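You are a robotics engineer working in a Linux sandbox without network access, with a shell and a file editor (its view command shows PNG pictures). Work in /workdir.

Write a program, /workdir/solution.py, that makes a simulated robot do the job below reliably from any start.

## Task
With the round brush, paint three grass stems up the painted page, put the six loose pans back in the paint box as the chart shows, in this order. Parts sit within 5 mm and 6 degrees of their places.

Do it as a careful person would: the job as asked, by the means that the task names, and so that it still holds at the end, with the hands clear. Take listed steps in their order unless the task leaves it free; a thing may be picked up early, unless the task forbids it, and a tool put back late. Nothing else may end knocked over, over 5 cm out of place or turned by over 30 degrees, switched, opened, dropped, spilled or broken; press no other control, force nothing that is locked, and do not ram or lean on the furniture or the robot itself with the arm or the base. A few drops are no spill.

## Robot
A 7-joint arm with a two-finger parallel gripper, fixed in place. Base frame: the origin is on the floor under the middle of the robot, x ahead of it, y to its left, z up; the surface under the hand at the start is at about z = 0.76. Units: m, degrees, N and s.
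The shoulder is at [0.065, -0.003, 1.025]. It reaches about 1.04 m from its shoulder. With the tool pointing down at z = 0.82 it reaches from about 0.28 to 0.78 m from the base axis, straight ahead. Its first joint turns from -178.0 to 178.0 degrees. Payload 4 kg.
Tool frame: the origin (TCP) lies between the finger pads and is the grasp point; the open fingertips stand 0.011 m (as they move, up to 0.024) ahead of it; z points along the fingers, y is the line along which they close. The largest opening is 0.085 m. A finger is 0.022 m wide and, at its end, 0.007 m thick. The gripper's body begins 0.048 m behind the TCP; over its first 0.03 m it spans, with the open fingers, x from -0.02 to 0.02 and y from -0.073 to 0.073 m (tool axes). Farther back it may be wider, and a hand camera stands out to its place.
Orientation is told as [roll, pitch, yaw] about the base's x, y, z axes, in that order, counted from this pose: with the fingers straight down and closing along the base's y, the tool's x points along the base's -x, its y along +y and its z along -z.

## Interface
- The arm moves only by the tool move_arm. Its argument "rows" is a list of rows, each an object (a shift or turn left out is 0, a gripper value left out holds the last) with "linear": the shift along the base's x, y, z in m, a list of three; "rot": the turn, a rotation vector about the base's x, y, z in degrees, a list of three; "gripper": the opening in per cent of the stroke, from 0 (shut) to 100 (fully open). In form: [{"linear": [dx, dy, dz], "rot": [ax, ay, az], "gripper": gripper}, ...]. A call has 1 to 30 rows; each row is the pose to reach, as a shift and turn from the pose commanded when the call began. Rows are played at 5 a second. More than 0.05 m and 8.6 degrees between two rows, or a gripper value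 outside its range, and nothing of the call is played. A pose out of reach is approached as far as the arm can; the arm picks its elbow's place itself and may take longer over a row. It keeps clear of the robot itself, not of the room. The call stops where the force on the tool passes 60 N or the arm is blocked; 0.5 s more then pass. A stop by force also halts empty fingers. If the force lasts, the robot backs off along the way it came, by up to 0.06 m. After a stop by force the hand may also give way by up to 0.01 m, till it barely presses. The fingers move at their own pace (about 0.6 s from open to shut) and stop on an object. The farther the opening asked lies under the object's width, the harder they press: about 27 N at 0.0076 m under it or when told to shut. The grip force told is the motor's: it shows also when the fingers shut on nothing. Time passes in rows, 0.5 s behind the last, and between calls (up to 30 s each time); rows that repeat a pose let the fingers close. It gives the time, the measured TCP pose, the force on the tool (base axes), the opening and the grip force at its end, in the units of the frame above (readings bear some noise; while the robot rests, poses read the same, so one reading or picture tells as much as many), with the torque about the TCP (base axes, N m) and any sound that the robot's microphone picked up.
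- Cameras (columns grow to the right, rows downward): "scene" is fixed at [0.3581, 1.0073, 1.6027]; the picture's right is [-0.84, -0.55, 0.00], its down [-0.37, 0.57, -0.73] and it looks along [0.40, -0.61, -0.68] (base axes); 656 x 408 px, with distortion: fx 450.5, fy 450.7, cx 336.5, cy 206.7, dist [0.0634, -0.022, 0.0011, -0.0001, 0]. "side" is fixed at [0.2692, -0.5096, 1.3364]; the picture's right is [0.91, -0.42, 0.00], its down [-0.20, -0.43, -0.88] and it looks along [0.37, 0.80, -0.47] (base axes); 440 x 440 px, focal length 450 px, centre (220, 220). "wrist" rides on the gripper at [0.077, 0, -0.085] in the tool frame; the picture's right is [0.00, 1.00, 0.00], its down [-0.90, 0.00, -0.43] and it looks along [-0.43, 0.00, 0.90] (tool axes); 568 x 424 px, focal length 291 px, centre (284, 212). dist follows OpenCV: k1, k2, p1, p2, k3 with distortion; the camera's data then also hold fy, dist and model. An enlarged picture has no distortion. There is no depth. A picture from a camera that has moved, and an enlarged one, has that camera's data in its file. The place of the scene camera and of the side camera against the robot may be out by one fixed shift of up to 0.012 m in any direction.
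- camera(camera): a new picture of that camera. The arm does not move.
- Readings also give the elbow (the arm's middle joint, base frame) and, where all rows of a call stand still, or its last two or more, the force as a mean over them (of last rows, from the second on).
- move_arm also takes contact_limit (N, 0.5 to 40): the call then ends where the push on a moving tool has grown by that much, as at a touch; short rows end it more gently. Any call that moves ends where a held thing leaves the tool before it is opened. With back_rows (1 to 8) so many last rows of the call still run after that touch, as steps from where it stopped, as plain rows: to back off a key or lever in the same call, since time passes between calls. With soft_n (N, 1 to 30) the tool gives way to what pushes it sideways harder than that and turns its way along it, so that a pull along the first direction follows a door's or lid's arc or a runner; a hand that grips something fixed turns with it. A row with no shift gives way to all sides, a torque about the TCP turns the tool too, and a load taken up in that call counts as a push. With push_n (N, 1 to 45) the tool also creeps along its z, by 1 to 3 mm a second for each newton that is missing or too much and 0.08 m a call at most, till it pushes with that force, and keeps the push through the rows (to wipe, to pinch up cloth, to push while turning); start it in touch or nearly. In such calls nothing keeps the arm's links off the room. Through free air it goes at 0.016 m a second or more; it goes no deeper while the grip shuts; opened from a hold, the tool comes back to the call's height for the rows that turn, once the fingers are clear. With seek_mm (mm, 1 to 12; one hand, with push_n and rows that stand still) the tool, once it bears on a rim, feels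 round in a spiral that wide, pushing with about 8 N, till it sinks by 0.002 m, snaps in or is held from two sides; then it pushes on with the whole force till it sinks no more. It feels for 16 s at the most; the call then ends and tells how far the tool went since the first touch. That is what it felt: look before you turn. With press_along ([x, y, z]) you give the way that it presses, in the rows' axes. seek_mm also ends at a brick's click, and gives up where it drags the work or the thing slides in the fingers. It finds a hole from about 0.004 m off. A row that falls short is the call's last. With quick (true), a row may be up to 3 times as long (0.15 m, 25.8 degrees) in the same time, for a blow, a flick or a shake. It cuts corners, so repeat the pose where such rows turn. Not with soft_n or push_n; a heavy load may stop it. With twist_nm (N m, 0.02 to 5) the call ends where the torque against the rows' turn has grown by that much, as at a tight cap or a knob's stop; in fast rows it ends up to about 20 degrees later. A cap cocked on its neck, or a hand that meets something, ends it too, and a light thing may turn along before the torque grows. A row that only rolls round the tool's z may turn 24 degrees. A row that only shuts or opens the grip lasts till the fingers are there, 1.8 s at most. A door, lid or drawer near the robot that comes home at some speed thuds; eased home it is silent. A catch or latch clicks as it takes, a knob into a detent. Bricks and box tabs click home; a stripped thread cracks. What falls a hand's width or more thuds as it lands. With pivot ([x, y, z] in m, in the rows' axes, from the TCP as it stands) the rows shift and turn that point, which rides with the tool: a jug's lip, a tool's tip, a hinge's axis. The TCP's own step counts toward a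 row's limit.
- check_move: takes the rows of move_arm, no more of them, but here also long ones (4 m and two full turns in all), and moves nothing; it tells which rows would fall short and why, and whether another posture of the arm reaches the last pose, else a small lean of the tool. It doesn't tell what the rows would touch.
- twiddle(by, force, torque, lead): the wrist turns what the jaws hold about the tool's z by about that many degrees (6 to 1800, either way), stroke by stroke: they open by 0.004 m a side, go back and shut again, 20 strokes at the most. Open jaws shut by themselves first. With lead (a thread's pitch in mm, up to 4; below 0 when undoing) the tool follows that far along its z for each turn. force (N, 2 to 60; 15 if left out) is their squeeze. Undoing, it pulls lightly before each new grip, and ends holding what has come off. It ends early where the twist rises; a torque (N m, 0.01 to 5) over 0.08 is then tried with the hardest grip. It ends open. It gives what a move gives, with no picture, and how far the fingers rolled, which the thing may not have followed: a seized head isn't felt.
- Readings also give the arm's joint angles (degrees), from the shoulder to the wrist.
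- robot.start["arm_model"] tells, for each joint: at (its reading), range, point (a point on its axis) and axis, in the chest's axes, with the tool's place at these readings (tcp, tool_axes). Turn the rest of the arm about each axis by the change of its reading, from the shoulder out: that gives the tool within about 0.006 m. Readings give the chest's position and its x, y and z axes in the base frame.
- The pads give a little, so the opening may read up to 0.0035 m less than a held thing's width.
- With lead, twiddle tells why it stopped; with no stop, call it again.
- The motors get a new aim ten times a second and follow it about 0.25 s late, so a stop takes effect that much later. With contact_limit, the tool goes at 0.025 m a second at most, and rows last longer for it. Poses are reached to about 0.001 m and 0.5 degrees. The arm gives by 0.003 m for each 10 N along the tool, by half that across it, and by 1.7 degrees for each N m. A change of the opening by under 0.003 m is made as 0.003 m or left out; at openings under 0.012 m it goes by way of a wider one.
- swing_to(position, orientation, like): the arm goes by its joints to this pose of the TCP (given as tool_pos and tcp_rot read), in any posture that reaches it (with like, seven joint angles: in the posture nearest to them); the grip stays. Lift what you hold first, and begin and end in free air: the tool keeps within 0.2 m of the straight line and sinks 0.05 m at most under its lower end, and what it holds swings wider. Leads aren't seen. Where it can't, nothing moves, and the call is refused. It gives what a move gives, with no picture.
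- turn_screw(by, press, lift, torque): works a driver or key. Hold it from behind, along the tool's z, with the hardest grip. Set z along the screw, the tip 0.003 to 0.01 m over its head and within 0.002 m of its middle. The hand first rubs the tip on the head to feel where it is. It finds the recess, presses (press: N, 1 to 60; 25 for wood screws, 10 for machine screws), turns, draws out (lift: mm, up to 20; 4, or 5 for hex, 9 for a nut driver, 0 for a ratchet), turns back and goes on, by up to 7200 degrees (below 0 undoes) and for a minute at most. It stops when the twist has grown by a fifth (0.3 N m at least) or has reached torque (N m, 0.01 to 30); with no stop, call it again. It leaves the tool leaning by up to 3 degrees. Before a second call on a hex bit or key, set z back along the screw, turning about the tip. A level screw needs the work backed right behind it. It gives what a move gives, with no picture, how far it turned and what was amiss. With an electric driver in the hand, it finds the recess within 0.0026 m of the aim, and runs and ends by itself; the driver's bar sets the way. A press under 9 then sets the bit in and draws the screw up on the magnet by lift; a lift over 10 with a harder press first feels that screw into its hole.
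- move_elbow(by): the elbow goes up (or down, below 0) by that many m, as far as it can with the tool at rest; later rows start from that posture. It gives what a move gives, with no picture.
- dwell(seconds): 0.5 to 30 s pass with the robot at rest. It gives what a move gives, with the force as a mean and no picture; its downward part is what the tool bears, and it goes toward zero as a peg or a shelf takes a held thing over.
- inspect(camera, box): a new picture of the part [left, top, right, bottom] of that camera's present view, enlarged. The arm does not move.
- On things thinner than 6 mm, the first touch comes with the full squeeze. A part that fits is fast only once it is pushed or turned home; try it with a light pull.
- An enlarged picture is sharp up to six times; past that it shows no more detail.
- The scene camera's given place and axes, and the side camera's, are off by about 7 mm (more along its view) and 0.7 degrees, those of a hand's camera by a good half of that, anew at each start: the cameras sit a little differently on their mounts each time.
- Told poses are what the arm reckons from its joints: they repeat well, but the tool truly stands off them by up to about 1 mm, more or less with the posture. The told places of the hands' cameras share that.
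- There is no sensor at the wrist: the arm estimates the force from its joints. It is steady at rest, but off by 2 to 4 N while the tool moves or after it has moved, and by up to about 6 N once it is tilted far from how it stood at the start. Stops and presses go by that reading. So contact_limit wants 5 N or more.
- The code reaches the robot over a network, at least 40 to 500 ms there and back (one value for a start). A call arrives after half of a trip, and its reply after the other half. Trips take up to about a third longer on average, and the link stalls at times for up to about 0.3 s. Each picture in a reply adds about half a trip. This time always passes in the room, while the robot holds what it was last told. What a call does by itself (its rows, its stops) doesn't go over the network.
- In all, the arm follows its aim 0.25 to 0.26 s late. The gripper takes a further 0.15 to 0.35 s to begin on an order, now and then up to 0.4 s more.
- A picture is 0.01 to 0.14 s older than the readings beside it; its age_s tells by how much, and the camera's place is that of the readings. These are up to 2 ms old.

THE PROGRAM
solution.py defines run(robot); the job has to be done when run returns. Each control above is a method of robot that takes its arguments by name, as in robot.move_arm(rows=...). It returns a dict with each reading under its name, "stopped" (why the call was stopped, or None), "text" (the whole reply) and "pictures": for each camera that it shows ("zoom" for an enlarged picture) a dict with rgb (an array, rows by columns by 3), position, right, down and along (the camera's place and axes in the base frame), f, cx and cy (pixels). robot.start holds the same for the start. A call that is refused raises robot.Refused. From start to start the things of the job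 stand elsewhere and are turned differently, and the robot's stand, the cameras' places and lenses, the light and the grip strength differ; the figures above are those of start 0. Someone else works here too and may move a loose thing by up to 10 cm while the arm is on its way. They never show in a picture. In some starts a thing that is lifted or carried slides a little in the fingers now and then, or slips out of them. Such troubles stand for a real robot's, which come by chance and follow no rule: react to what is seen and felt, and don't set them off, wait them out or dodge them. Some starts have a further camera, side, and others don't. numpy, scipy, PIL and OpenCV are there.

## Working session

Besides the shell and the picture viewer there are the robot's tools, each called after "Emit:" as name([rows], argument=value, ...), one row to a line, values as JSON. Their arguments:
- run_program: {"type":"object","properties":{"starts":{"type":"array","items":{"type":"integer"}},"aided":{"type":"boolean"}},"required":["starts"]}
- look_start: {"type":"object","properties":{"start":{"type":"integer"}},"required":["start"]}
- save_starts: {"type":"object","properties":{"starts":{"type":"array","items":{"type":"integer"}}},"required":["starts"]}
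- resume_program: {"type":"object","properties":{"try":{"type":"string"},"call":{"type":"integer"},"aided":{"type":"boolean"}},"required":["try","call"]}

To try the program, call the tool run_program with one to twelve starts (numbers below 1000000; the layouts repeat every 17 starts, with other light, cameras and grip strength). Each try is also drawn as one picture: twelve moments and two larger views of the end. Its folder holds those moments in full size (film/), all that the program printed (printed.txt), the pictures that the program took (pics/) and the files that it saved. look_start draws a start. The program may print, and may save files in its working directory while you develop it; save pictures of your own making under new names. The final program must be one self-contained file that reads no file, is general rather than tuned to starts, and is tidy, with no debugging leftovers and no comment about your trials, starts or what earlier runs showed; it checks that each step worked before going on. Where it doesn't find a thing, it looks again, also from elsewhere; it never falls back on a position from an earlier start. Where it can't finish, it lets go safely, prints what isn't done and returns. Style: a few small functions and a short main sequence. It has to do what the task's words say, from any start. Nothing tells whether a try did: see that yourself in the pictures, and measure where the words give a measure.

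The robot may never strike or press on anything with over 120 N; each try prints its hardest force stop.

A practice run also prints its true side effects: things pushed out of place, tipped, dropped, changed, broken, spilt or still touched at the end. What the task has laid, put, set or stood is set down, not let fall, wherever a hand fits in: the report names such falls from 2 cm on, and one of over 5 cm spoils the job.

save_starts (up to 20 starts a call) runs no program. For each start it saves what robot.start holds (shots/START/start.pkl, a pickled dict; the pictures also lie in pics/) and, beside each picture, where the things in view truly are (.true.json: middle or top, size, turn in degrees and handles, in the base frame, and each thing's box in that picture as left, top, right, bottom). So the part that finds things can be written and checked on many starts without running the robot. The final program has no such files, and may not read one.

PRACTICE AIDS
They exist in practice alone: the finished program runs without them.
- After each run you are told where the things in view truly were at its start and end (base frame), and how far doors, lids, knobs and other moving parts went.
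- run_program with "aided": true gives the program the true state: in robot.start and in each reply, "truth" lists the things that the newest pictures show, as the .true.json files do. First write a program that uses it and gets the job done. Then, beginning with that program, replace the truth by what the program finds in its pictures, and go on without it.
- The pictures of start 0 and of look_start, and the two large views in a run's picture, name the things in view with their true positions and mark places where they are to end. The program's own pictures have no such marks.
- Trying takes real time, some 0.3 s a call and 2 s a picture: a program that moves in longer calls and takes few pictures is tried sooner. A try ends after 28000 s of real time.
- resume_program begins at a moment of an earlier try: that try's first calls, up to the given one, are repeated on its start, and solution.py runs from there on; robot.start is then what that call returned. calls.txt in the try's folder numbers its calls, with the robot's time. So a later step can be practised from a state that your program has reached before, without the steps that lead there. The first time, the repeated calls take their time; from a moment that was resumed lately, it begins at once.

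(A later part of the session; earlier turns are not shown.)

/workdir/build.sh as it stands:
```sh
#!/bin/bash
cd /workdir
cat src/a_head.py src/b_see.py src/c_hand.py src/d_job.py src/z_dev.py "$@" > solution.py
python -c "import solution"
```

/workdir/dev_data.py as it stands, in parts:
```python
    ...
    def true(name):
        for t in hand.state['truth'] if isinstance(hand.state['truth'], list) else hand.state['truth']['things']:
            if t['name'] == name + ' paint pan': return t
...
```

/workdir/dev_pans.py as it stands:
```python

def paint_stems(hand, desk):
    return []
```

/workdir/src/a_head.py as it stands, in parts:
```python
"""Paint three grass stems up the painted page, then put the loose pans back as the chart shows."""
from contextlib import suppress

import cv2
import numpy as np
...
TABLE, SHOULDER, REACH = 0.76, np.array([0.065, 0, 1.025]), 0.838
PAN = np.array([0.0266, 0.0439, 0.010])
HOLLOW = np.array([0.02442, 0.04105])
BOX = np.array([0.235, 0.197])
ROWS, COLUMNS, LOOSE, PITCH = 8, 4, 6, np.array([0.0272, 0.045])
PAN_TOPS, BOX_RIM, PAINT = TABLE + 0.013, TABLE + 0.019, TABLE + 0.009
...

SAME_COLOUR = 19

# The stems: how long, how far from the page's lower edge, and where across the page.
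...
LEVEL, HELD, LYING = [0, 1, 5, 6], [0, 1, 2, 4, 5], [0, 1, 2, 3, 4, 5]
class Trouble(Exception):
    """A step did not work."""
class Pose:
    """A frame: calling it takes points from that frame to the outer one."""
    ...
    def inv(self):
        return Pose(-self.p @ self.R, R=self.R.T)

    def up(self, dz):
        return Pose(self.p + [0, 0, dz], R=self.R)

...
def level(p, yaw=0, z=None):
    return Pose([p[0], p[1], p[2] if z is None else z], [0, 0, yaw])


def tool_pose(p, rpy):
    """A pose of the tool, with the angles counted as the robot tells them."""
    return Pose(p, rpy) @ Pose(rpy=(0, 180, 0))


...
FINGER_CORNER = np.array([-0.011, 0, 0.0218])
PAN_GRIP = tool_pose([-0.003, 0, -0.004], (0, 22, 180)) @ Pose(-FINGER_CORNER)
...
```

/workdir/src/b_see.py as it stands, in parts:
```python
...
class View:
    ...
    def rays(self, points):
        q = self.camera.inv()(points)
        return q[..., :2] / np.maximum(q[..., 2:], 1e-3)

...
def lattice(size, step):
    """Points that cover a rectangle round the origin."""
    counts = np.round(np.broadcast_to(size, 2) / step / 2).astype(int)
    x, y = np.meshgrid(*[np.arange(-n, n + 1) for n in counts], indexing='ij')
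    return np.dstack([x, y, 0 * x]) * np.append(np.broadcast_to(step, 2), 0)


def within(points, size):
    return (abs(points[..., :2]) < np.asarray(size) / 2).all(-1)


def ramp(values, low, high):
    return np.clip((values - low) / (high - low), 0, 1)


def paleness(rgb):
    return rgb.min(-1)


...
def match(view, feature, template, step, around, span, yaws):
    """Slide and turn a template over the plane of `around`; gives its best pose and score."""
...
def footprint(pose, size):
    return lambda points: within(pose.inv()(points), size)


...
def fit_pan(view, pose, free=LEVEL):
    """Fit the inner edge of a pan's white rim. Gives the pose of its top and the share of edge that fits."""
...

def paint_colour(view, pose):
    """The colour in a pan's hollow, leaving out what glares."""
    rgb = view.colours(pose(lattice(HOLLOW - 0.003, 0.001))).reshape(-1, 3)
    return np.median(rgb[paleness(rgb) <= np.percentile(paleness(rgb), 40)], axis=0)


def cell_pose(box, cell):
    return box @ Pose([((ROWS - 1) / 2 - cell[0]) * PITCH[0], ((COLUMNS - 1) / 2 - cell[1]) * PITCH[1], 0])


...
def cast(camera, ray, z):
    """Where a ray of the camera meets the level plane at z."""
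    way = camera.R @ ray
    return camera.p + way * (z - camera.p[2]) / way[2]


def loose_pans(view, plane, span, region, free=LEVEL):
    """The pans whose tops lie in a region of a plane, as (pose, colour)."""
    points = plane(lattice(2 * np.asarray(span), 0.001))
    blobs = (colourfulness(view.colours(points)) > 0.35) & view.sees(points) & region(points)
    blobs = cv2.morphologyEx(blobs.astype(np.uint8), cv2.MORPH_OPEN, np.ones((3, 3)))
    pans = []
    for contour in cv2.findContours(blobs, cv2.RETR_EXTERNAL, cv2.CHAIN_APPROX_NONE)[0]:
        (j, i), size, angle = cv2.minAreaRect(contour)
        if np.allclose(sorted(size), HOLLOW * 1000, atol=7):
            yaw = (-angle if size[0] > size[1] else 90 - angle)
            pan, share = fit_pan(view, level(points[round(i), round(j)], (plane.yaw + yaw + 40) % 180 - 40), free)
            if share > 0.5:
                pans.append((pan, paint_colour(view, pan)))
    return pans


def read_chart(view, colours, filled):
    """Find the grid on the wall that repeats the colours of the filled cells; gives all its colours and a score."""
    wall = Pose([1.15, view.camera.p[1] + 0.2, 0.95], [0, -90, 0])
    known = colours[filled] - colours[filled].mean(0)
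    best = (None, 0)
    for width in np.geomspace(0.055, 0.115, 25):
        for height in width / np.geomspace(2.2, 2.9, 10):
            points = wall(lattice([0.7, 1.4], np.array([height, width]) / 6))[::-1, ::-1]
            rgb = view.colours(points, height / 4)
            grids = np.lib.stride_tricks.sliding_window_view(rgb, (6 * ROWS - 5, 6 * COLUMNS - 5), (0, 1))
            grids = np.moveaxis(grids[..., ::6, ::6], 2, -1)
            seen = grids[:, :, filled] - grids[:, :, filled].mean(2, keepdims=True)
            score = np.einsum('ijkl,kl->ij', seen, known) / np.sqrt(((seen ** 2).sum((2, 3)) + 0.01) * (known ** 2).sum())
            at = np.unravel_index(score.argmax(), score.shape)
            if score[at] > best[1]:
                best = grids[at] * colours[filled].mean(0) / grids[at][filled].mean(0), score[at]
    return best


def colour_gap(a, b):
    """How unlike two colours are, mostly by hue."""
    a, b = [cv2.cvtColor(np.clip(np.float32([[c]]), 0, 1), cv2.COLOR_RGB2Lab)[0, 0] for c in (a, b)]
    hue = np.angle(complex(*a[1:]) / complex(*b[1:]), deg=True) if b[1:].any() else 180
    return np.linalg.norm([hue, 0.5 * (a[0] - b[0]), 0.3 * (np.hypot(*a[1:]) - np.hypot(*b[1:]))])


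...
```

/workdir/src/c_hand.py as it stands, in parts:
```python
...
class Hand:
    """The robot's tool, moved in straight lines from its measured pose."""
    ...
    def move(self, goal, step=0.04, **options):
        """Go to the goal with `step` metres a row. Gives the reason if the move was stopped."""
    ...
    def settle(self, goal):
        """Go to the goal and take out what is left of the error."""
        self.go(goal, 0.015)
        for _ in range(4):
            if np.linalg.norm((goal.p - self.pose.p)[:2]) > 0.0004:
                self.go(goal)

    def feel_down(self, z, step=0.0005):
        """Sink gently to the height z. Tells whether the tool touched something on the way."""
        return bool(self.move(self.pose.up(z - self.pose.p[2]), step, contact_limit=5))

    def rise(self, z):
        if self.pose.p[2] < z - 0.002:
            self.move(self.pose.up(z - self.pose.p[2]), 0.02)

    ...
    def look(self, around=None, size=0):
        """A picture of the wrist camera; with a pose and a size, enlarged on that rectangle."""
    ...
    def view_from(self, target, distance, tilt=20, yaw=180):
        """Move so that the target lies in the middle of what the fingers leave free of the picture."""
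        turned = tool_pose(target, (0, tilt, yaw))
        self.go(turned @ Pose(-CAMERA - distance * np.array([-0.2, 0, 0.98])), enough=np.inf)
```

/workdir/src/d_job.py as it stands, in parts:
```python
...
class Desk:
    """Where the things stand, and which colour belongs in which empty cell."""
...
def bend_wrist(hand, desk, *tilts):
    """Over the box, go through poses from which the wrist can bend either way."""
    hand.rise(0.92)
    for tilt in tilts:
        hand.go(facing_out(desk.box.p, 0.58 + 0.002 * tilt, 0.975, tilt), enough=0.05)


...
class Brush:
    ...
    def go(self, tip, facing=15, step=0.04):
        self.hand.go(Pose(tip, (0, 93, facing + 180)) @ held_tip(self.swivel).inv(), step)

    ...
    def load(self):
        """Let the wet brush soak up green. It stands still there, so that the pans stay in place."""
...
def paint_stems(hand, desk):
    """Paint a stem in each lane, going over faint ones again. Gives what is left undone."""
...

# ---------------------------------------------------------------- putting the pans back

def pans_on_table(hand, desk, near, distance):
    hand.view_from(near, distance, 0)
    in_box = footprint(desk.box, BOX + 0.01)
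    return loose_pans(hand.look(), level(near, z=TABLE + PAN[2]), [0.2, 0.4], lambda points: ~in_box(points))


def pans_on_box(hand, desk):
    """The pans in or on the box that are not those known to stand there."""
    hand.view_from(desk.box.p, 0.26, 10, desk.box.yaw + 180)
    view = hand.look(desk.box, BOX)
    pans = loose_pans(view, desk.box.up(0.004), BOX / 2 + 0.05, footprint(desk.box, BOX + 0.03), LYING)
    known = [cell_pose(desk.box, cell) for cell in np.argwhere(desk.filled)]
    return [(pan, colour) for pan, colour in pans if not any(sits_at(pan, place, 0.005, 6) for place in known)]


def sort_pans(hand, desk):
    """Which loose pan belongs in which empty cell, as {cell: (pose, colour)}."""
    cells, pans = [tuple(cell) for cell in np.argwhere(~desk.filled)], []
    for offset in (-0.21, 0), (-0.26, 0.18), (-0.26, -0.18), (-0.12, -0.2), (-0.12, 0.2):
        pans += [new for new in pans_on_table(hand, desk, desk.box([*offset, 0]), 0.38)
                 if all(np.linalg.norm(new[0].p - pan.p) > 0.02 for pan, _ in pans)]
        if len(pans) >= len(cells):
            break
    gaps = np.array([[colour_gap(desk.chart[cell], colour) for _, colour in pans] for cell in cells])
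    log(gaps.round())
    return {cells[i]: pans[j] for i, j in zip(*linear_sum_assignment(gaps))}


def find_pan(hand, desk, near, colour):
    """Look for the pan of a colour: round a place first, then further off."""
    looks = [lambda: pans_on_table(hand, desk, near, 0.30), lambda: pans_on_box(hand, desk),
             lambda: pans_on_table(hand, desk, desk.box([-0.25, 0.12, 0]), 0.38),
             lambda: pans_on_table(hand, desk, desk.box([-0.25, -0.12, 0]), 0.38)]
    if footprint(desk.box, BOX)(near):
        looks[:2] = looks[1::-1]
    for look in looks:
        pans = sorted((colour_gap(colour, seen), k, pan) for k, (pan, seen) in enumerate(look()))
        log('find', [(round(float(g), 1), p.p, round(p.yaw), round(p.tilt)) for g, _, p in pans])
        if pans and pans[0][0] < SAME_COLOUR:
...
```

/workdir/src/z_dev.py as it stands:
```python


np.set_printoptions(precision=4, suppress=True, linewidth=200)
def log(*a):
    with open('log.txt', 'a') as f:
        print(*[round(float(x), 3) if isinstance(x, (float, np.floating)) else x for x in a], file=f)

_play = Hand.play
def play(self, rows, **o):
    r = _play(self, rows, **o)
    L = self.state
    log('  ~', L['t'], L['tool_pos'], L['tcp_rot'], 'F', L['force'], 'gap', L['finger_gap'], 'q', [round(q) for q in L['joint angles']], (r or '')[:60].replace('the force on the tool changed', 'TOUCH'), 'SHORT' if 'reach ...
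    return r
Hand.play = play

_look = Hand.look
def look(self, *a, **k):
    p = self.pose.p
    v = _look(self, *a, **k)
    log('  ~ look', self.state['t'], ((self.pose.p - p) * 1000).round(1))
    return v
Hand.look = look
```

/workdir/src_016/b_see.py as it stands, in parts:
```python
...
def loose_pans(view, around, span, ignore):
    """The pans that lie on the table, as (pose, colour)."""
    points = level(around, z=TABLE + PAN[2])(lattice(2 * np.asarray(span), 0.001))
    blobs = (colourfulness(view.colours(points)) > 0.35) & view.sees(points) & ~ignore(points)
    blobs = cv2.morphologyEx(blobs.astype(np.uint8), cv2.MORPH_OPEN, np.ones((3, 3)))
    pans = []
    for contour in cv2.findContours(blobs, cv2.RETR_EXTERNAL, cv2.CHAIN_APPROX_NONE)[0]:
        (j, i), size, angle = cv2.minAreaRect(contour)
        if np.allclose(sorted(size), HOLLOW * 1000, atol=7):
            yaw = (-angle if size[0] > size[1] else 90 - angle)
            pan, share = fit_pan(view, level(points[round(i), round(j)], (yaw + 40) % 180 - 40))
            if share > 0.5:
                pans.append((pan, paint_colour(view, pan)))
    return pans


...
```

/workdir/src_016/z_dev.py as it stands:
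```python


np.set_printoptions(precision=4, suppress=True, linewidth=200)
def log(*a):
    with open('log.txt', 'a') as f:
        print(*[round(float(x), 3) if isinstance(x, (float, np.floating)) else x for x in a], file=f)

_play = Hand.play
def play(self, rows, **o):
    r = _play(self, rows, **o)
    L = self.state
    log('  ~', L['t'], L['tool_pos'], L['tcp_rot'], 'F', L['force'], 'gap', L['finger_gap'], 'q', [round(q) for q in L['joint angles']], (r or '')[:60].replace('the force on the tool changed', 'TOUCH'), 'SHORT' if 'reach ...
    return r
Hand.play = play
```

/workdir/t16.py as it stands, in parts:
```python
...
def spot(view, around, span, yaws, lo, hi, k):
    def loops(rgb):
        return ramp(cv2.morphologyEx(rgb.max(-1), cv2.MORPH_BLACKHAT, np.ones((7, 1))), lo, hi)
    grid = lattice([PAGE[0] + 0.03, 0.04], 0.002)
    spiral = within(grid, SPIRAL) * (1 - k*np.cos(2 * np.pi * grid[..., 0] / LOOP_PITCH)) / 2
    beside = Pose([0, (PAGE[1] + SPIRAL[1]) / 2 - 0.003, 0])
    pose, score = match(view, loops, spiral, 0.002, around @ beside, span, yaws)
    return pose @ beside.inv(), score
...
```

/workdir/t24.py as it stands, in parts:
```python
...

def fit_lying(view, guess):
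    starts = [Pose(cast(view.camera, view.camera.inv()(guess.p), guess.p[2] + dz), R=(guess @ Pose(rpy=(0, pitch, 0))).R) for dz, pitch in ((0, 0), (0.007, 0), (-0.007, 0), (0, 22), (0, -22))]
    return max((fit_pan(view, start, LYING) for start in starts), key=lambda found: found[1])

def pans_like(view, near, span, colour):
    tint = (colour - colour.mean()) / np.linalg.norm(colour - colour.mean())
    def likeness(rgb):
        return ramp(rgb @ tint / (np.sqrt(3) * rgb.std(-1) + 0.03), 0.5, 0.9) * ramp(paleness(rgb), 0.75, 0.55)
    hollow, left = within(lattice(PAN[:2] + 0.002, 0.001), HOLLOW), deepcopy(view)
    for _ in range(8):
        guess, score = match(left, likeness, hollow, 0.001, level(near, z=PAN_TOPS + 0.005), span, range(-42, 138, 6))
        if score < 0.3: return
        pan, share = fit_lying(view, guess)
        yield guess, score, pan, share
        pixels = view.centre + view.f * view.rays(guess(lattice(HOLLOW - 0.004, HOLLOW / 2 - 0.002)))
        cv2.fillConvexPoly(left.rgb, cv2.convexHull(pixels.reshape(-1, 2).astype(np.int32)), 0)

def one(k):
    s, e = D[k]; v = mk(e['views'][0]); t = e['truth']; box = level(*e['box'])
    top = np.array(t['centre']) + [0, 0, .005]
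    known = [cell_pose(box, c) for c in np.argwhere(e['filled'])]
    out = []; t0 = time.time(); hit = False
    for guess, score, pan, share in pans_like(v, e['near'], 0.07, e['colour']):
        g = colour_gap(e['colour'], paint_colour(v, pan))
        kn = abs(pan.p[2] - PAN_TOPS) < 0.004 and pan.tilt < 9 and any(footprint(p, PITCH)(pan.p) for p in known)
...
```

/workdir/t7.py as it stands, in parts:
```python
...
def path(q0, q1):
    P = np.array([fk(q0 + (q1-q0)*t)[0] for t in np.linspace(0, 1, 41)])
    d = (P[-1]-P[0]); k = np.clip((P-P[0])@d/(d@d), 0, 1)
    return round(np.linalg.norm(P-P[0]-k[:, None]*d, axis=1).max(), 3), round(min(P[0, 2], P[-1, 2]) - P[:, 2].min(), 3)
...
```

```bash
cd /workdir && cp -r src src_022 && python - <<'E'
import re
a = open('src/a_head.py').read()
a = a.replace("from contextlib import suppress\n", "from contextlib import suppress\nfrom copy import deepcopy\n")
a = a.replace("SAME_COLOUR = 19\n", "# How unlike itself a paint may look from another side, see colour_gap.\nSAME_COLOUR = 22\n")
open('src/a_head.py','w').write(a)

b = open('src/b_see.py').read()
b = b.replace('''def paint_colour(view, pose):''', '''def fit_lying(view, guess):
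    """Fit a pan that may lie higher or lower than guessed, or aslant."""
    ray = view.camera.inv()(guess.p)
    starts = [Pose(cast(view.camera, ray, guess.p[2] + dz), R=guess.R) @ Pose(rpy=(0, pitch, 0))
              for dz, pitch in ((0, 0), (0.007, 0), (-0.007, 0), (0, 22), (0, -22))]
    return max((fit_pan(view, start, LYING) for start in starts), key=lambda found: found[1])


def paint_colour(view, pose):''')
b = b.replace('def loose_pans(view, plane, span, region, free=LEVEL):', 'def loose_pans(view, plane, span, region):')
b = b.replace("(plane.yaw + yaw + 40) % 180 - 40), free)", "(yaw + 40) % 180 - 40))")
b = b.replace('''def read_chart(''', '''def pans_like(view, near, span, colour):
    """The pans of about one colour round a place, however they lie, as (pose, colour)."""
    tint = (colour - colour.mean()) / np.linalg.norm(colour - colour.mean())

    def likeness(rgb):
        return ramp(rgb @ tint / (np.sqrt(3) * rgb.std(-1) + 0.03), 0.5, 0.9) * ramp(paleness(rgb), 0.75, 0.55)

    hollow, rest = within(lattice(PAN[:2] + 0.002, 0.001), HOLLOW), deepcopy(view)
    for _ in range(10):
        guess, score = match(rest, likeness, hollow, 0.001, level(near, z=BOX_RIM), span, range(-42, 138, 6))
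        if score < 0.45:
            return
        pan, share = fit_lying(view, guess)
        if share > 0.6:
            yield pan, paint_colour(view, pan)
        pixels = view.centre + view.f * view.rays(guess(lattice(HOLLOW - 0.004, HOLLOW / 2 - 0.002)))
        cv2.fillConvexPoly(rest.rgb, cv2.convexHull(pixels.reshape(-1, 2).astype(np.int32)), 0)


def read_chart(''')
open('src/b_see.py','w').write(b)

d = open('src/d_job.py').read()
i = d.index('# ---------------------------------------------------------------- putting the pans back')
d = d[:i] + '''# ---------------------------------------------------------------- putting the pans back

def pans_on_table(hand, desk, near, distance):
    hand.view_from(near, distance, 0)
    in_box = footprint(desk.box, BOX + 0.01)
    return loose_pans(hand.look(), level(near, z=TABLE + PAN[2]), [0.2, 0.4], lambda points: ~in_box(points))


def pans_near(hand, desk, near, colour):
    near = level(near, z=PAN_TOPS)
    hand.view_from(near.p, 0.23, 10, desk.box.yaw + 180)
    return pans_like(hand.look(near, [0.18, 0.18]), near.p, 0.075, colour)


def sort_pans(hand, desk):
    """Which loose pan belongs in which empty cell, as {cell: (pose, colour)}."""
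    cells, pans = [tuple(cell) for cell in np.argwhere(~desk.filled)], []
    for offset in (-0.21, 0), (-0.26, 0.18), (-0.26, -0.18), (-0.12, -0.2), (-0.12, 0.2):
        pans += [new for new in pans_on_table(hand, desk, desk.box([*offset, 0]), 0.38)
                 if all(np.linalg.norm(new[0].p - pan.p) > 0.02 for pan, _ in pans)]
        if len(pans) >= len(cells):
            break
    gaps = np.array([[colour_gap(desk.chart[cell], colour) for _, colour in pans] for cell in cells])
    log(gaps.round())
    return {cells[i]: pans[j] for i, j in zip(*linear_sum_assignment(gaps))}


def on_floor(pan):
    """Whether a pan stands on the floor of the box."""
    return abs(pan.p[2] - PAN_TOPS) < 0.004 and pan.tilt < 9


def holds_pan(hand):
    return abs(hand.gap - PAN[1]) < 0.003


def clear_of(tool, floors):
    """The tool's pose, moved up or down till its two fingertips just clear their floors."""
    tips = tool([FINGER_CORNER + [0, side * PAN[1] / 2, 0] for side in (1, -1)])
    return tool.up((np.asarray(floors) + 0.0007 - tips[:, 2]).max())


def free_place(view, desk, cell):
    """The middle of the room that the pans round a cell leave."""
    place, sides = cell_pose(desk.box, cell), ([], [])
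    for axis, way in (0, 1), (0, -1), (1, 1), (1, -1):
        other = np.array(cell) - way * np.eye(2, dtype=int)[axis]
        if 0 <= other[axis] < desk.filled.shape[axis] and desk.filled[tuple(other)]:
            pan, share = fit_pan(view, cell_pose(desk.box, other))
            log('    ', axis, way, (place.inv()(pan.p)[:2] * 1000).round(1), round(pan.yaw, 1), round(share, 2))
            if share > 0.5:
                sides[axis].append(place.inv()(pan.p)[axis] - way * PITCH[axis])
    if not any(sides):
        raise Trouble('the box is no longer where it was')
    return place @ Pose([(sides[0] or [0])[-1], np.mean(sides[1] or 0), 0])


class Pan:
    """A loose pan on its way to its cell. `pose` is where its top is thought to be."""

    def __init__(self, hand, desk, cell, loose):
        self.hand, self.desk, self.cell = hand, desk, cell
        self.pose, self.colour = loose[cell]
        self.others = [colour for other, (_, colour) in loose.items() if other != cell]
        self.spot = self.last_seen = self.pose
        self.grip = None

    def is_it(self, pose, colour):
        """Whether a pan that is seen is this one, and not a like one that stands in its own cell."""
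        taken = (footprint(cell_pose(self.desk.box, cell), PITCH) for cell in np.argwhere(self.desk.filled))
        if on_floor(pose) and any(covers(pose.p) for covers in taken):
            return False
        return colour_gap(self.colour, colour) < min([SAME_COLOUR] + [colour_gap(other, colour) for other in self.others])

    def sightings(self):
        """Look round the pan's last places, then over the table, then over the box."""
        hand, desk = self.hand, self.desk
        yield from pans_near(hand, desk, self.pose.p, self.colour)
        yield from pans_on_table(hand, desk, self.spot.p, 0.30)
        yield from pans_near(hand, desk, self.last_seen.p, self.colour)
        for y in 0.12, -0.12:
            yield from pans_on_table(hand, desk, desk.box([-0.25, y, 0]), 0.38)
        for x, y in (-0.13, 0.05), (-0.13, -0.05), (0.04, 0.05), (0.04, -0.05):
            yield from pans_near(hand, desk, desk.box([x, y, 0]), self.colour)

    def shows_at(self, guess):
        """Hover over a place and measure how the pan lies there, if it does."""
        hand = self.hand
        hand.go((level(guess.p, guess.yaw) @ PAN_GRIP).up(0.04))
        hand.grip(0.056)
        view = hand.look(level(guess.p, guess.yaw), [0.05, 0.07])
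        pose, share = fit_lying(view, guess) if self.awkward(guess) else fit_pan(view, guess)
        log('pan', pose.p, pose.yaw, pose.tilt, share, colour_gap(self.colour, paint_colour(view, pose)))
        if share < 0.6 or not self.is_it(pose, paint_colour(view, pose)):
            return False
        self.pose = self.last_seen = pose
        return True

    def find(self):
        return self.shows_at(self.pose) or any(self.is_it(*seen) and self.shows_at(seen[0]) for seen in self.sightings())

    def awkward(self, pose):
        """Whether a pan there lies in, on or close to the box, or on some other thing."""
        return footprint(self.desk.box, BOX + 0.06)(pose.p) or pose.tilt > 9 or pose.p[2] > TABLE + PAN[2] + 0.004

    def is_home(self):
        off = cell_pose(self.desk.box, self.cell).inv() @ self.pose
        return on_floor(self.pose) and np.linalg.norm(off.p[:2] - [0.001, 0]) < 0.0035 and abs(off.yaw) < 4.5

    def lift_out(self):
        """Take the pan from inside its hollow, where nothing is in the way, and set it on the table."""
        hand = self.hand
        dip = max(0, np.degrees(np.arcsin(-self.pose.R[2, 0])))
        tool = self.pose @ tool_pose([-0.003, 0, -0.003], (0, 22 + dip, 180)) @ Pose(-FINGER_CORNER - [0, 0, 0.0014])
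        hand.grip(0.018)
        hand.go(tool.up(0.01), 0.02)
        hand.feel_down(tool.p[2], 0.001)
        hand.grip(0.033)
        grip = self.pose.inv() @ hand.pose
        hand.rise(hand.pose.p[2] + max(0.015, BOX_RIM + 0.028 - self.pose.p[2]))
        hand.go(level(self.spot.p, self.spot.yaw, BOX_RIM + 0.028) @ grip, 0.03)
        hand.go((self.spot @ grip).up(0.01), 0.02)
        hand.feel_down((self.spot @ grip).p[2], 0.001)
        hand.grip(0.018)
        hand.rise(hand.pose.p[2] + 0.03)
        self.pose = self.spot

    def take(self):
        """Grip the pan by the top of its ends and lift it."""
        hand, self.spot = self.hand, level(self.pose.p, self.pose.yaw, TABLE + PAN[2])
        hand.go((self.spot @ PAN_GRIP).up(0.008), 0.02)
        hand.feel_down((self.spot @ PAN_GRIP).p[2], 0.002)
        log('take', ((self.spot @ PAN_GRIP).inv() @ hand.pose).p * 1000)
        hand.grip(PAN[1] - 0.008)
        self.grip = self.spot.inv() @ hand.pose
        hand.rise(hand.pose.p[2] + BOX_RIM + 0.017 - self.spot.p[2])
        if not holds_pan(hand):
            raise Trouble('a pan could not be picked up')

    def see_grip(self):
        """See how the held pan sits in the fingers now."""
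        hand = self.hand
        guess = hand.pose @ self.grip.inv()
        pose, share = fit_pan(hand.look(guess, [0.045, 0.06]), guess, HELD)
        off = PAN_GRIP @ hand.pose.inv() @ pose
        log('held', (off.p * 1000).round(2), Rotation.from_matrix(off.R).as_euler('xyz', degrees=True).round(1), share)
        if share < 0.5 or not holds_pan(hand):
            raise Trouble('a pan slipped in the fingers')
        self.pose, self.grip = pose, pose.inv() @ hand.pose

    def seat(self):
        """Dip the held pan's far edge into its cell, push the column together with it, then lower it."""
        hand, place = self.hand, cell_pose(self.desk.box, self.cell)
        hand.go(place @ Pose([-0.065, 0, 0.023]) @ self.grip, 0.03)
        place = free_place(hand.look(place, [0.085, 0.145]), self.desk, self.cell)
        wall = {0: 1, COLUMNS - 1: -1}.get(self.cell[1], 0)
        floors = [BOX_RIM if wall == side else PAN_TOPS for side in (-1, 1)]
        dip = np.clip(190 * (REACH - np.linalg.norm((place.p - SHOULDER)[:2])), 0, 12)
        turn = Pose(rpy=(7 * wall, dip, 0))
        near_edge = turn([-PAN[0] / 2, -wall * PAN[1] / 2, 0])[2]

        def tool(x, y, height):
            """The tool's pose that holds the pan's near bottom edge that high over the tops of the others."""
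            return place @ Pose([x, y, height - near_edge]) @ turn @ Pose([0, 0, PAN[2]]) @ self.grip

        for x, y in np.array([(1, 0), (1.8, 0), (1.8, -0.9), (1.8, 0.9), (2.5, -1.6), (2.5, 1.6)]) / 1000:
            hand.go(tool(-0.0025, y, 0.012))
            self.see_grip()
            hand.settle(tool(-0.0025, y, 0.0075))
            t1 = hand.feel_down(tool(-0.0025, y, 0.0012).p[2])
            log('dip', t1, (hand.pose.p - tool(-0.0025, y, 0.0012).p) * 1000)
            if hand.pose.p[2] < tool(0, y, 0.0035).p[2]:
                hand.move(tool(x, y, 0.0012), 0.001)
                low = clear_of(tool(x, y, 0), floors)
                wanted = low @ self.grip.inv()
                touched = hand.move(low, 0.0005, contact_limit=6)
                self.see_grip()
                miss = wanted.inv() @ self.pose
                log('in', bool(touched), (hand.pose.p - low.p) * 1000, miss.p * 1000, miss.tilt)
                if miss.p[2] < 0.0022 and miss.tilt < 4:
                    hand.grip(PAN[1] + 0.005)
                    hand.rise(hand.pose.p[2] + 0.022)
                    self.pose = place
                    return
            hand.rise(hand.pose.p[2] + 0.01)
        raise Trouble('a pan does not go into its cell')

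    def let_go(self):
        """Set the pan back on the table if it is still held; else note where it left the hand."""
        hand = self.hand
        hand.rise(hand.pose.p[2] + 0.02)
        if holds_pan(hand):
            self.pose = self.spot
            hand.go((self.spot @ PAN_GRIP).up(0.035), 0.03)
            hand.feel_down((self.spot @ PAN_GRIP).p[2], 0.001)
            hand.grip(0.056)
        else:
            self.pose = level(hand.pose(FINGER_CORNER), self.desk.box.yaw, BOX_RIM)
        hand.rise(0.84)

    def put_back(self):
        """Bring the pan into its cell from wherever it lies, until it is seen to sit there."""
        for _ in range(9):
            try:
                if not self.find():
                    return False
                if self.is_home():
                    return True
                if self.awkward(self.pose):
                    self.lift_out()
                else:
                    self.take()
                    self.seat()
            except Trouble as trouble:
                log('TROUBLE', trouble)
                with suppress(Trouble):
                    self.let_go()
        return False


def put_pans_back(hand, desk):
    """Fill the near gaps first, each from its far end. Gives what is left undone."""
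    bend_wrist(hand, desk, 20)
    loose = sort_pans(hand, desk)
    for cell in sorted(loose, key=lambda cell: (-desk.filled[:cell[0], cell[1]].sum(), cell[1], cell[0])):
        log('cell', *cell)
        desk.filled[cell] = Pan(hand, desk, cell, loose).put_back()
    return [f'the pan of row {row + 1}, column {column + 1} is not in' for row, column in np.argwhere(~desk.filled)]


def run(robot):
    hand = Hand(robot)
    try:
        desk = Desk(hand)
        undone = paint_stems(hand, desk) + put_pans_back(hand, desk)
    except Trouble as trouble:
        undone = [str(trouble)]
    hand.rise(0.95)
    print('Not done: ' + '; '.join(undone) if undone else 'Done.')
'''
open('src/d_job.py','w').write(d)
E
./build.sh dev_pans.py; grep -h '^pan \[' runs/019*/log.txt runs/020*/log.txt runs/016*/log.txt | awk '{print $2,$3,$4,$5}' | head -0; python - <<'E'
import json,glob,numpy as np
for s in range(17):
    T={}
    for f in glob.glob(f'/workdir/shots/{s}/pics/*.true.json'):
        for t in json.load(open(f))['things']: T[t['name']]=t
    L=[t for n,t in T.items() if 'pan' in n and t['centre'][2]<0.7665]
    B=[t for n,t in T.items() if 'pan' in n and t['centre'][2]>0.7665]
    if B: print(s,len(L),'max x loose',max(t['centre'][0] for t in L),'min x box',min(t['centre'][0] for t in B), 'min spacing', round(min(np.linalg.norm(np.subtract(a['centre'],b['centre'])) for a in L for b in L if a is not b),3))
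E
```

```text
1 6 max x loose 0.522 min x box 0.59 min spacing 0.049
2 6 max x loose 0.481 min x box 0.54 min spacing 0.065
4 6 max x loose 0.525 min x box 0.59 min spacing 0.059
5 6 max x loose 0.582 min x box 0.64 min spacing 0.055
6 6 max x loose 0.522 min x box 0.602 min spacing 0.052
8 6 max x loose 0.478 min x box 0.54 min spacing 0.06
9 6 max x loose 0.485 min x box 0.552 min spacing 0.067
10 6 max x loose 0.581 min x box 0.648 min spacing 0.061
11 6 max x loose 0.568 min x box 0.64 min spacing 0.059
13 6 max x loose 0.482 min x box 0.54 min spacing 0.051
14 6 max x loose 0.526 min x box 0.59 min spacing 0.055
15 6 max x loose 0.481 min x box 0.54 min spacing 0.055grep: runs/016*/log.txt: No such file or directory
```

```bash
cd /workdir && python - <<'E'
d = open('src/d_job.py').read()
old = d[d.index("    def awkward(self, pose):"):d.index("    def is_home(self):")]
d = d.replace(old, '''    def hemmed_in(self, pose):
        """Whether the box leaves no room for the fingers at the ends of a pan there."""
        return footprint(self.desk.box, BOX)(pose(lattice([0.024, 0.072], 0.012))).any()

''')
d = d.replace("pose, share = fit_lying(view, guess) if self.awkward(guess) else fit_pan(view, guess)", "pose, share = (fit_lying if self.dropped or self.hemmed_in(guess) else fit_pan)(view, guess)")
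d = d.replace("        self.grip = None\n", "        self.grip, self.dropped = None, False\n")
d = d.replace('''        hand = self.hand
        dip = max(0,''', '''        hand = self.hand
        while self.hemmed_in(self.spot):
            self.spot = Pose([-0.02, 0, 0]) @ self.spot
        dip = max(0,''')
d = d.replace('''        hand.rise(hand.pose.p[2] + 0.03)
        self.pose = self.spot
''', '''        hand.rise(hand.pose.p[2] + 0.03)
        self.pose, self.dropped = self.spot, False
''')
d = d.replace("            self.pose = level(hand.pose(FINGER_CORNER), self.desk.box.yaw, BOX_RIM)\n", "            self.pose, self.dropped = level(hand.pose(FINGER_CORNER), hand.pose.yaw, BOX_RIM), True\n")
d = d.replace("if self.awkward(self.pose):", "if self.dropped or self.hemmed_in(self.pose):")
open('src/d_job.py','w').write(d)
E
./build.sh dev_pans.py; python - <<'E'
import sys; sys.path.insert(0,'/workdir')
from solution import *
import json,glob
print((level([0,0,0],30)@PAN_GRIP).yaw, (level([0,0,0],100)@PAN_GRIP).yaw)
for s in range(17):
    T={}
    for f in glob.glob(f'/workdir/shots/{s}/pics/*.true.json'):
        for t in json.load(open(f))['things']: T[t['name']]=t
    L=[t for n,t in T.items() if 'pan' in n and t['centre'][2]<0.7665]
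    if 'white paint pan' not in T: continue
    w=T['white paint pan']; box=level(w['centre'],-5.3)@Pose([3.5*PITCH[0],1.5*PITCH[1],0])
    m=[]
    for t in L:
        q=box.inv()(level(t['centre'],t['yaw']+90)(lattice([0.024,0.072],0.012)))
        m.append(round(float(1000*np.max(abs(q[...,:2])-BOX/2,-1).min())))
    print(s,box.p[:2],sorted(m))
E
```

```text
29.999999999999986 99.99999999999999
1 [0.691  0.1304] [17, 20, 38, 40, 65, 77]
2 [0.641  0.2304] [-1, 28, 30, 34, 52, 80]
4 [0.691  0.1804] [5, 28, 39, 41, 63, 69]
5 [0.741  0.2304] [1, 21, 25, 44, 67, 79]
8 [0.641  0.1304] [14, 18, 33, 34, 61, 65]
11 [0.741  0.2304] [14, 15, 29, 37, 64, 69]
13 [0.641  0.1304] [10, 18, 28, 32, 63, 75]
14 [0.691  0.2804] [6, 10, 24, 52, 52, 79]
15 [0.641  0.2304] [9, 18, 31, 50, 50, 69]
```

```bash
cd /workdir && sed -i 's/return footprint(self.desk.box, BOX)(pose(lattice/return footprint(self.desk.box, BOX + 0.006)(pose(lattice/' src/d_job.py && ./build.sh dev_pans.py && cat > chk.py <<'E'
import sys, re, numpy as np
"""paste-free check: reads log for summary"""
for d in sys.argv[1:]:
    L = [l.rstrip() for l in open(d + '/log.txt') if '~' not in l[:4]]
    print(d, open(d + '/printed.txt').read().strip()[-200:], '| dips', sum(l.startswith('dip') for l in L), 'takes', sum(l.startswith('take') for l in L), '| stems', [l[5:] for l in L if l.startswith('stem')], [l[:70] for l in L if 'TROUBLE' in l or 'DROP' in l])
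E
```

```text
(no output)
```

Emit:
run_program(starts=[11,5,2,14], aided=true)

```text
start 11: the program ran to its end; ended at 295 s after 208 calls; force stops 0; side effects: none; picture: runs/024_start11/film.png
truly, at the start (base frame, m): round brush middle [0.615, 0.497, 0.775], turned 92.0 degrees; painted page middle [0.753, 0.507, 0.769], turned to -0.0 degrees (shut 0.0, open 180.0); orange paint pan middle [0.565, 0.136, 0.765], turned 10.0 degrees; scarlet paint pan middle [0.558, 0.336, 0.765], turned 6.0 degrees; olive green paint pan middle [0.559, 0.259, 0.765], turned 18.0 degrees; lemon yellow paint pan middle [0.551, 0.056, 0.765], turned 15.0 degrees; sky blue paint pan middle [0.552, 0.419, 0.765], turned 4.0 degrees; mint green paint pan middle [0.568, 0.195, 0.765], turned 0.0 degrees; postcard block middle [0.665, -0.045, 0.764], turned -94.0 degrees; white paint pan middle [0.64, 0.172, 0.768], turned -95.0 degrees; blue grey paint pan middle [0.667, 0.167, 0.768], turned -95.0 degrees; mop brush middle [0.738, 0.048, 0.765], turned 1.0 degrees; flat wash brush middle [0.73, 0.075, 0.766], turned -2.0 degrees; raw umber paint pan middle [0.694, 0.165, 0.768], turned -95.0 degrees; forest green paint pan middle [0.644, 0.216, 0.768], turned -95.0 degrees; burnt sienna paint pan middle [0.721, 0.162, 0.768], turned -95.0 degrees
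truly, at the end (base frame, m): round brush middle [0.615, 0.497, 0.775], turned 92.0 degrees; painted page middle [0.753, 0.507, 0.769], turned to -0.0 degrees (shut 0.0, open 180.0); orange paint pan middle [0.817, 0.288, 0.768], turned -95.0 degrees; scarlet paint pan middle [0.789, 0.292, 0.768], turned -96.0 degrees; olive green paint pan middle [0.704, 0.254, 0.768], turned -95.0 degrees; lemon yellow paint pan middle [0.676, 0.259, 0.768], turned -95.0 degrees; sky blue paint pan middle [0.783, 0.2, 0.768], turned -95.0 degrees; mint green paint pan middle [0.755, 0.204, 0.768], turned -95.0 degrees; red paint pan middle [0.761, 0.296, 0.768], turned -95.0 degrees; grass green paint pan middle [0.787, 0.246, 0.768], turned -95.0 degrees; lime green paint pan middle [0.759, 0.25, 0.768], turned -95.0 degrees; vermilion paint pan middle [0.734, 0.299, 0.768], turned -95.0 degrees; gamboge yellow paint pan middle [0.844, 0.286, 0.768], turned -95.0 degrees; sap green paint pan middle [0.814, 0.243, 0.768], turned -95.0 degrees; moss green paint pan middle [0.732, 0.253, 0.768], turned -95.0 degrees; deep green paint pan middle [0.841, 0.241, 0.768], turned -95.0 degrees
truly, parts that move: painted page turns from 0 (shut) to 180 (open) degrees: -0 at the start, -0 to -0 on the way, -0 at the end
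Done.

start 5: the program ran to its end; ended at 319 s after 219 calls; force stops 0; side effects: none; picture: runs/024_start5/film.png
truly, at the start (base frame, m): round brush middle [0.635, 0.494, 0.775], turned 90.0 degrees; painted page middle [0.773, 0.499, 0.769], turned to -0.0 degrees (shut 0.0, open 180.0); orange paint pan middle [0.555, 0.132, 0.765], turned 16.0 degrees; scarlet paint pan middle [0.553, 0.364, 0.765], turned -22.0 degrees; olive green paint pan middle [0.562, 0.249, 0.765], turned -22.0 degrees; lemon yellow paint pan middle [0.57, 0.066, 0.765], turned -9.0 degrees; sky blue paint pan middle [0.578, 0.437, 0.765], turned 1.0 degrees; mint green paint pan middle [0.582, 0.198, 0.765], turned -1.0 degrees; postcard block middle [0.665, -0.045, 0.764], turned -94.0 degrees; white paint pan middle [0.64, 0.172, 0.768], turned -95.0 degrees; blue grey paint pan middle [0.667, 0.167, 0.768], turned -95.0 degrees; mop brush middle [0.738, 0.048, 0.765], turned 1.0 degrees; flat wash brush middle [0.73, 0.075, 0.766], turned -2.0 degrees; paint rag middle [0.67, -0.265, 0.761], its own corners [[0.566, -0.175, 0.761], [0.581, -0.369, 0.761], [0.776, -0.357, 0.762], [0.761, -0.159, 0.761]], 100% lying open; raw umber paint pan middle [0.694, 0.165, 0.768], turned -95.0 degrees; forest green paint pan middle [0.644, 0.216, 0.768], turned -95.0 degrees
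truly, at the end (base frame, m): round brush middle [0.635, 0.494, 0.775], turned 90.0 degrees; painted page middle [0.773, 0.499, 0.769], turned to -0.0 degrees (shut 0.0, open 180.0); orange paint pan middle [0.818, 0.29, 0.768], turned -95.0 degrees; scarlet paint pan middle [0.79, 0.29, 0.768], turned -95.0 degrees; olive green paint pan middle [0.705, 0.256, 0.768], turned -95.0 degrees; lemon yellow paint pan middle [0.677, 0.259, 0.768], turned -95.0 degrees; sky blue paint pan middle [0.783, 0.201, 0.768], turned -95.0 degrees; mint green paint pan middle [0.755, 0.206, 0.768], turned -95.0 degrees; red paint pan middle [0.762, 0.297, 0.768], turned -95.0 degrees; grass green paint pan middle [0.786, 0.246, 0.768], turned -95.0 degrees; lime green paint pan middle [0.759, 0.251, 0.768], turned -95.0 degrees; vermilion paint pan middle [0.735, 0.3, 0.768], turned -94.0 degrees; sap green paint pan middle [0.813, 0.244, 0.768], turned -94.0 degrees; gamboge yellow paint pan middle [0.845, 0.287, 0.768], turned -95.0 degrees; moss green paint pan middle [0.732, 0.254, 0.768], turned -95.0 degrees; deep green paint pan middle [0.84, 0.243, 0.768], turned -94.0 degrees
truly, parts that move: painted page turns from 0 (shut) to 180 (open) degrees: -0 at the start, -0 to -0 on the way, -0 at the end
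Done.

start 2: the program ran to its end; ended at 564 s after 353 calls; force stops 0; side effects: none; picture: runs/024_start2/film.png
truly, at the start (base frame, m): round brush middle [0.521, 0.507, 0.775], turned 85.0 degrees; painted page middle [0.659, 0.5, 0.769], turned to -0.0 degrees (shut 0.0, open 180.0); orange paint pan middle [0.481, 0.132, 0.765], turned 3.0 degrees; scarlet paint pan middle [0.46, 0.327, 0.765], turned 22.0 degrees; olive green paint pan middle [0.459, 0.258, 0.765], turned 15.0 degrees; lemon yellow paint pan middle [0.474, 0.053, 0.765], turned -2.0 degrees; sky blue paint pan middle [0.457, 0.414, 0.765], turned -23.0 degrees; mint green paint pan middle [0.452, 0.193, 0.765], turned -18.0 degrees; white paint pan middle [0.54, 0.172, 0.768], turned -95.0 degrees; forest green paint pan middle [0.544, 0.216, 0.768], turned -95.0 degrees; blue grey paint pan middle [0.567, 0.167, 0.768], turned -95.0 degrees; ochre yellow paint pan middle [0.548, 0.261, 0.768], turned -95.0 degrees; pine green paint pan middle [0.571, 0.212, 0.768], turned -95.0 degrees; raw umber paint pan middle [0.594, 0.165, 0.768], turned -95.0 degrees; black paint pan middle [0.598, 0.209, 0.768], turned -95.0 degrees; crimson paint pan middle [0.552, 0.305, 0.768], turned -95.0 degrees
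truly, at the end (base frame, m): round brush middle [0.521, 0.507, 0.775], turned 85.0 degrees; painted page middle [0.659, 0.5, 0.769], turned to -0.0 degrees (shut 0.0, open 180.0); orange paint pan middle [0.717, 0.287, 0.768], turned -96.0 degrees; scarlet paint pan middle [0.689, 0.292, 0.768], turned -97.0 degrees; olive green paint pan middle [0.604, 0.254, 0.768], turned -96.0 degrees; lemon yellow paint pan middle [0.515, 0.27, 0.765], turned -90.0 degrees; sky blue paint pan middle [0.683, 0.2, 0.768], turned -96.0 degrees; mint green paint pan middle [0.655, 0.204, 0.768], turned -96.0 degrees; red paint pan middle [0.662, 0.296, 0.768], turned -95.0 degrees; grass green paint pan middle [0.686, 0.246, 0.768], turned -95.0 degrees; lime green paint pan middle [0.659, 0.25, 0.768], turned -95.0 degrees; vermilion paint pan middle [0.635, 0.298, 0.768], turned -95.0 degrees; sap green paint pan middle [0.713, 0.243, 0.768], turned -95.0 degrees; gamboge yellow paint pan middle [0.744, 0.286, 0.768], turned -96.0 degrees; moss green paint pan middle [0.633, 0.253, 0.768], turned -95.0 degrees; deep green paint pan middle [0.74, 0.241, 0.768], turned -95.0 degrees
truly, parts that move: painted page turns from 0 (shut) to 180 (open) degrees: -0 at the start, -0 to -0 on the way, -0 at the end
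Not done: the pan of row 7, column 2 is not in

start 14: the program ran to its end; ended at 283 s after 183 calls; force stops 0; side effects: none; picture: runs/024_start14/film.png
truly, at the start (base frame, m): round brush middle [0.566, 0.549, 0.775], turned 88.0 degrees; painted page middle [0.705, 0.549, 0.769], turned to -0.0 degrees (shut 0.0, open 180.0); orange paint pan middle [0.526, 0.171, 0.765], turned 13.0 degrees; scarlet paint pan middle [0.495, 0.41, 0.765], turned 13.0 degrees; olive green paint pan middle [0.514, 0.302, 0.765], turned -2.0 degrees; lemon yellow paint pan middle [0.509, 0.101, 0.765], turned -20.0 degrees; sky blue paint pan middle [0.519, 0.46, 0.765], turned -6.0 degrees; mint green paint pan middle [0.523, 0.247, 0.765], turned -11.0 degrees; postcard block middle [0.615, 0.005, 0.764], turned -94.0 degrees; mop brush middle [0.688, 0.098, 0.765], turned 1.0 degrees; flat wash brush middle [0.68, 0.125, 0.766], turned -2.0 degrees; white paint pan middle [0.59, 0.222, 0.768], turned -95.0 degrees; blue grey paint pan middle [0.617, 0.217, 0.768], turned -95.0 degrees; raw umber paint pan middle [0.644, 0.215, 0.768], turned -95.0 degrees; burnt sienna paint pan middle [0.671, 0.212, 0.768], turned -95.0 degrees; forest green paint pan middle [0.594, 0.266, 0.768], turned -95.0 degrees
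truly, at the end (base frame, m): round brush middle [0.566, 0.549, 0.775], turned 88.0 degrees; painted page middle [0.705, 0.549, 0.769], turned to -0.0 degrees (shut 0.0, open 180.0); orange paint pan middle [0.768, 0.339, 0.768], turned -96.0 degrees; scarlet paint pan middle [0.739, 0.34, 0.768], turned -95.0 degrees; olive green paint pan middle [0.654, 0.305, 0.768], turned -95.0 degrees; lemon yellow paint pan middle [0.626, 0.309, 0.768], turned -95.0 degrees; sky blue paint pan middle [0.733, 0.252, 0.768], turned -95.0 degrees; mint green paint pan middle [0.704, 0.255, 0.768], turned -95.0 degrees; red paint pan middle [0.711, 0.347, 0.768], turned -95.0 degrees; grass green paint pan middle [0.736, 0.296, 0.768], turned -96.0 degrees; lime green paint pan middle [0.708, 0.301, 0.768], turned -95.0 degrees; sap green paint pan middle [0.763, 0.293, 0.768], turned -95.0 degrees; vermilion paint pan middle [0.685, 0.349, 0.768], turned -95.0 degrees; gamboge yellow paint pan middle [0.795, 0.337, 0.768], turned -96.0 degrees; moss green paint pan middle [0.682, 0.303, 0.768], turned -95.0 degrees; deep green paint pan middle [0.79, 0.292, 0.768], turned -95.0 degrees
truly, parts that move: painted page turns from 0 (shut) to 180 (open) degrees: -0 at the start, -0 to -0 on the way, -0 at the end
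Done.
```

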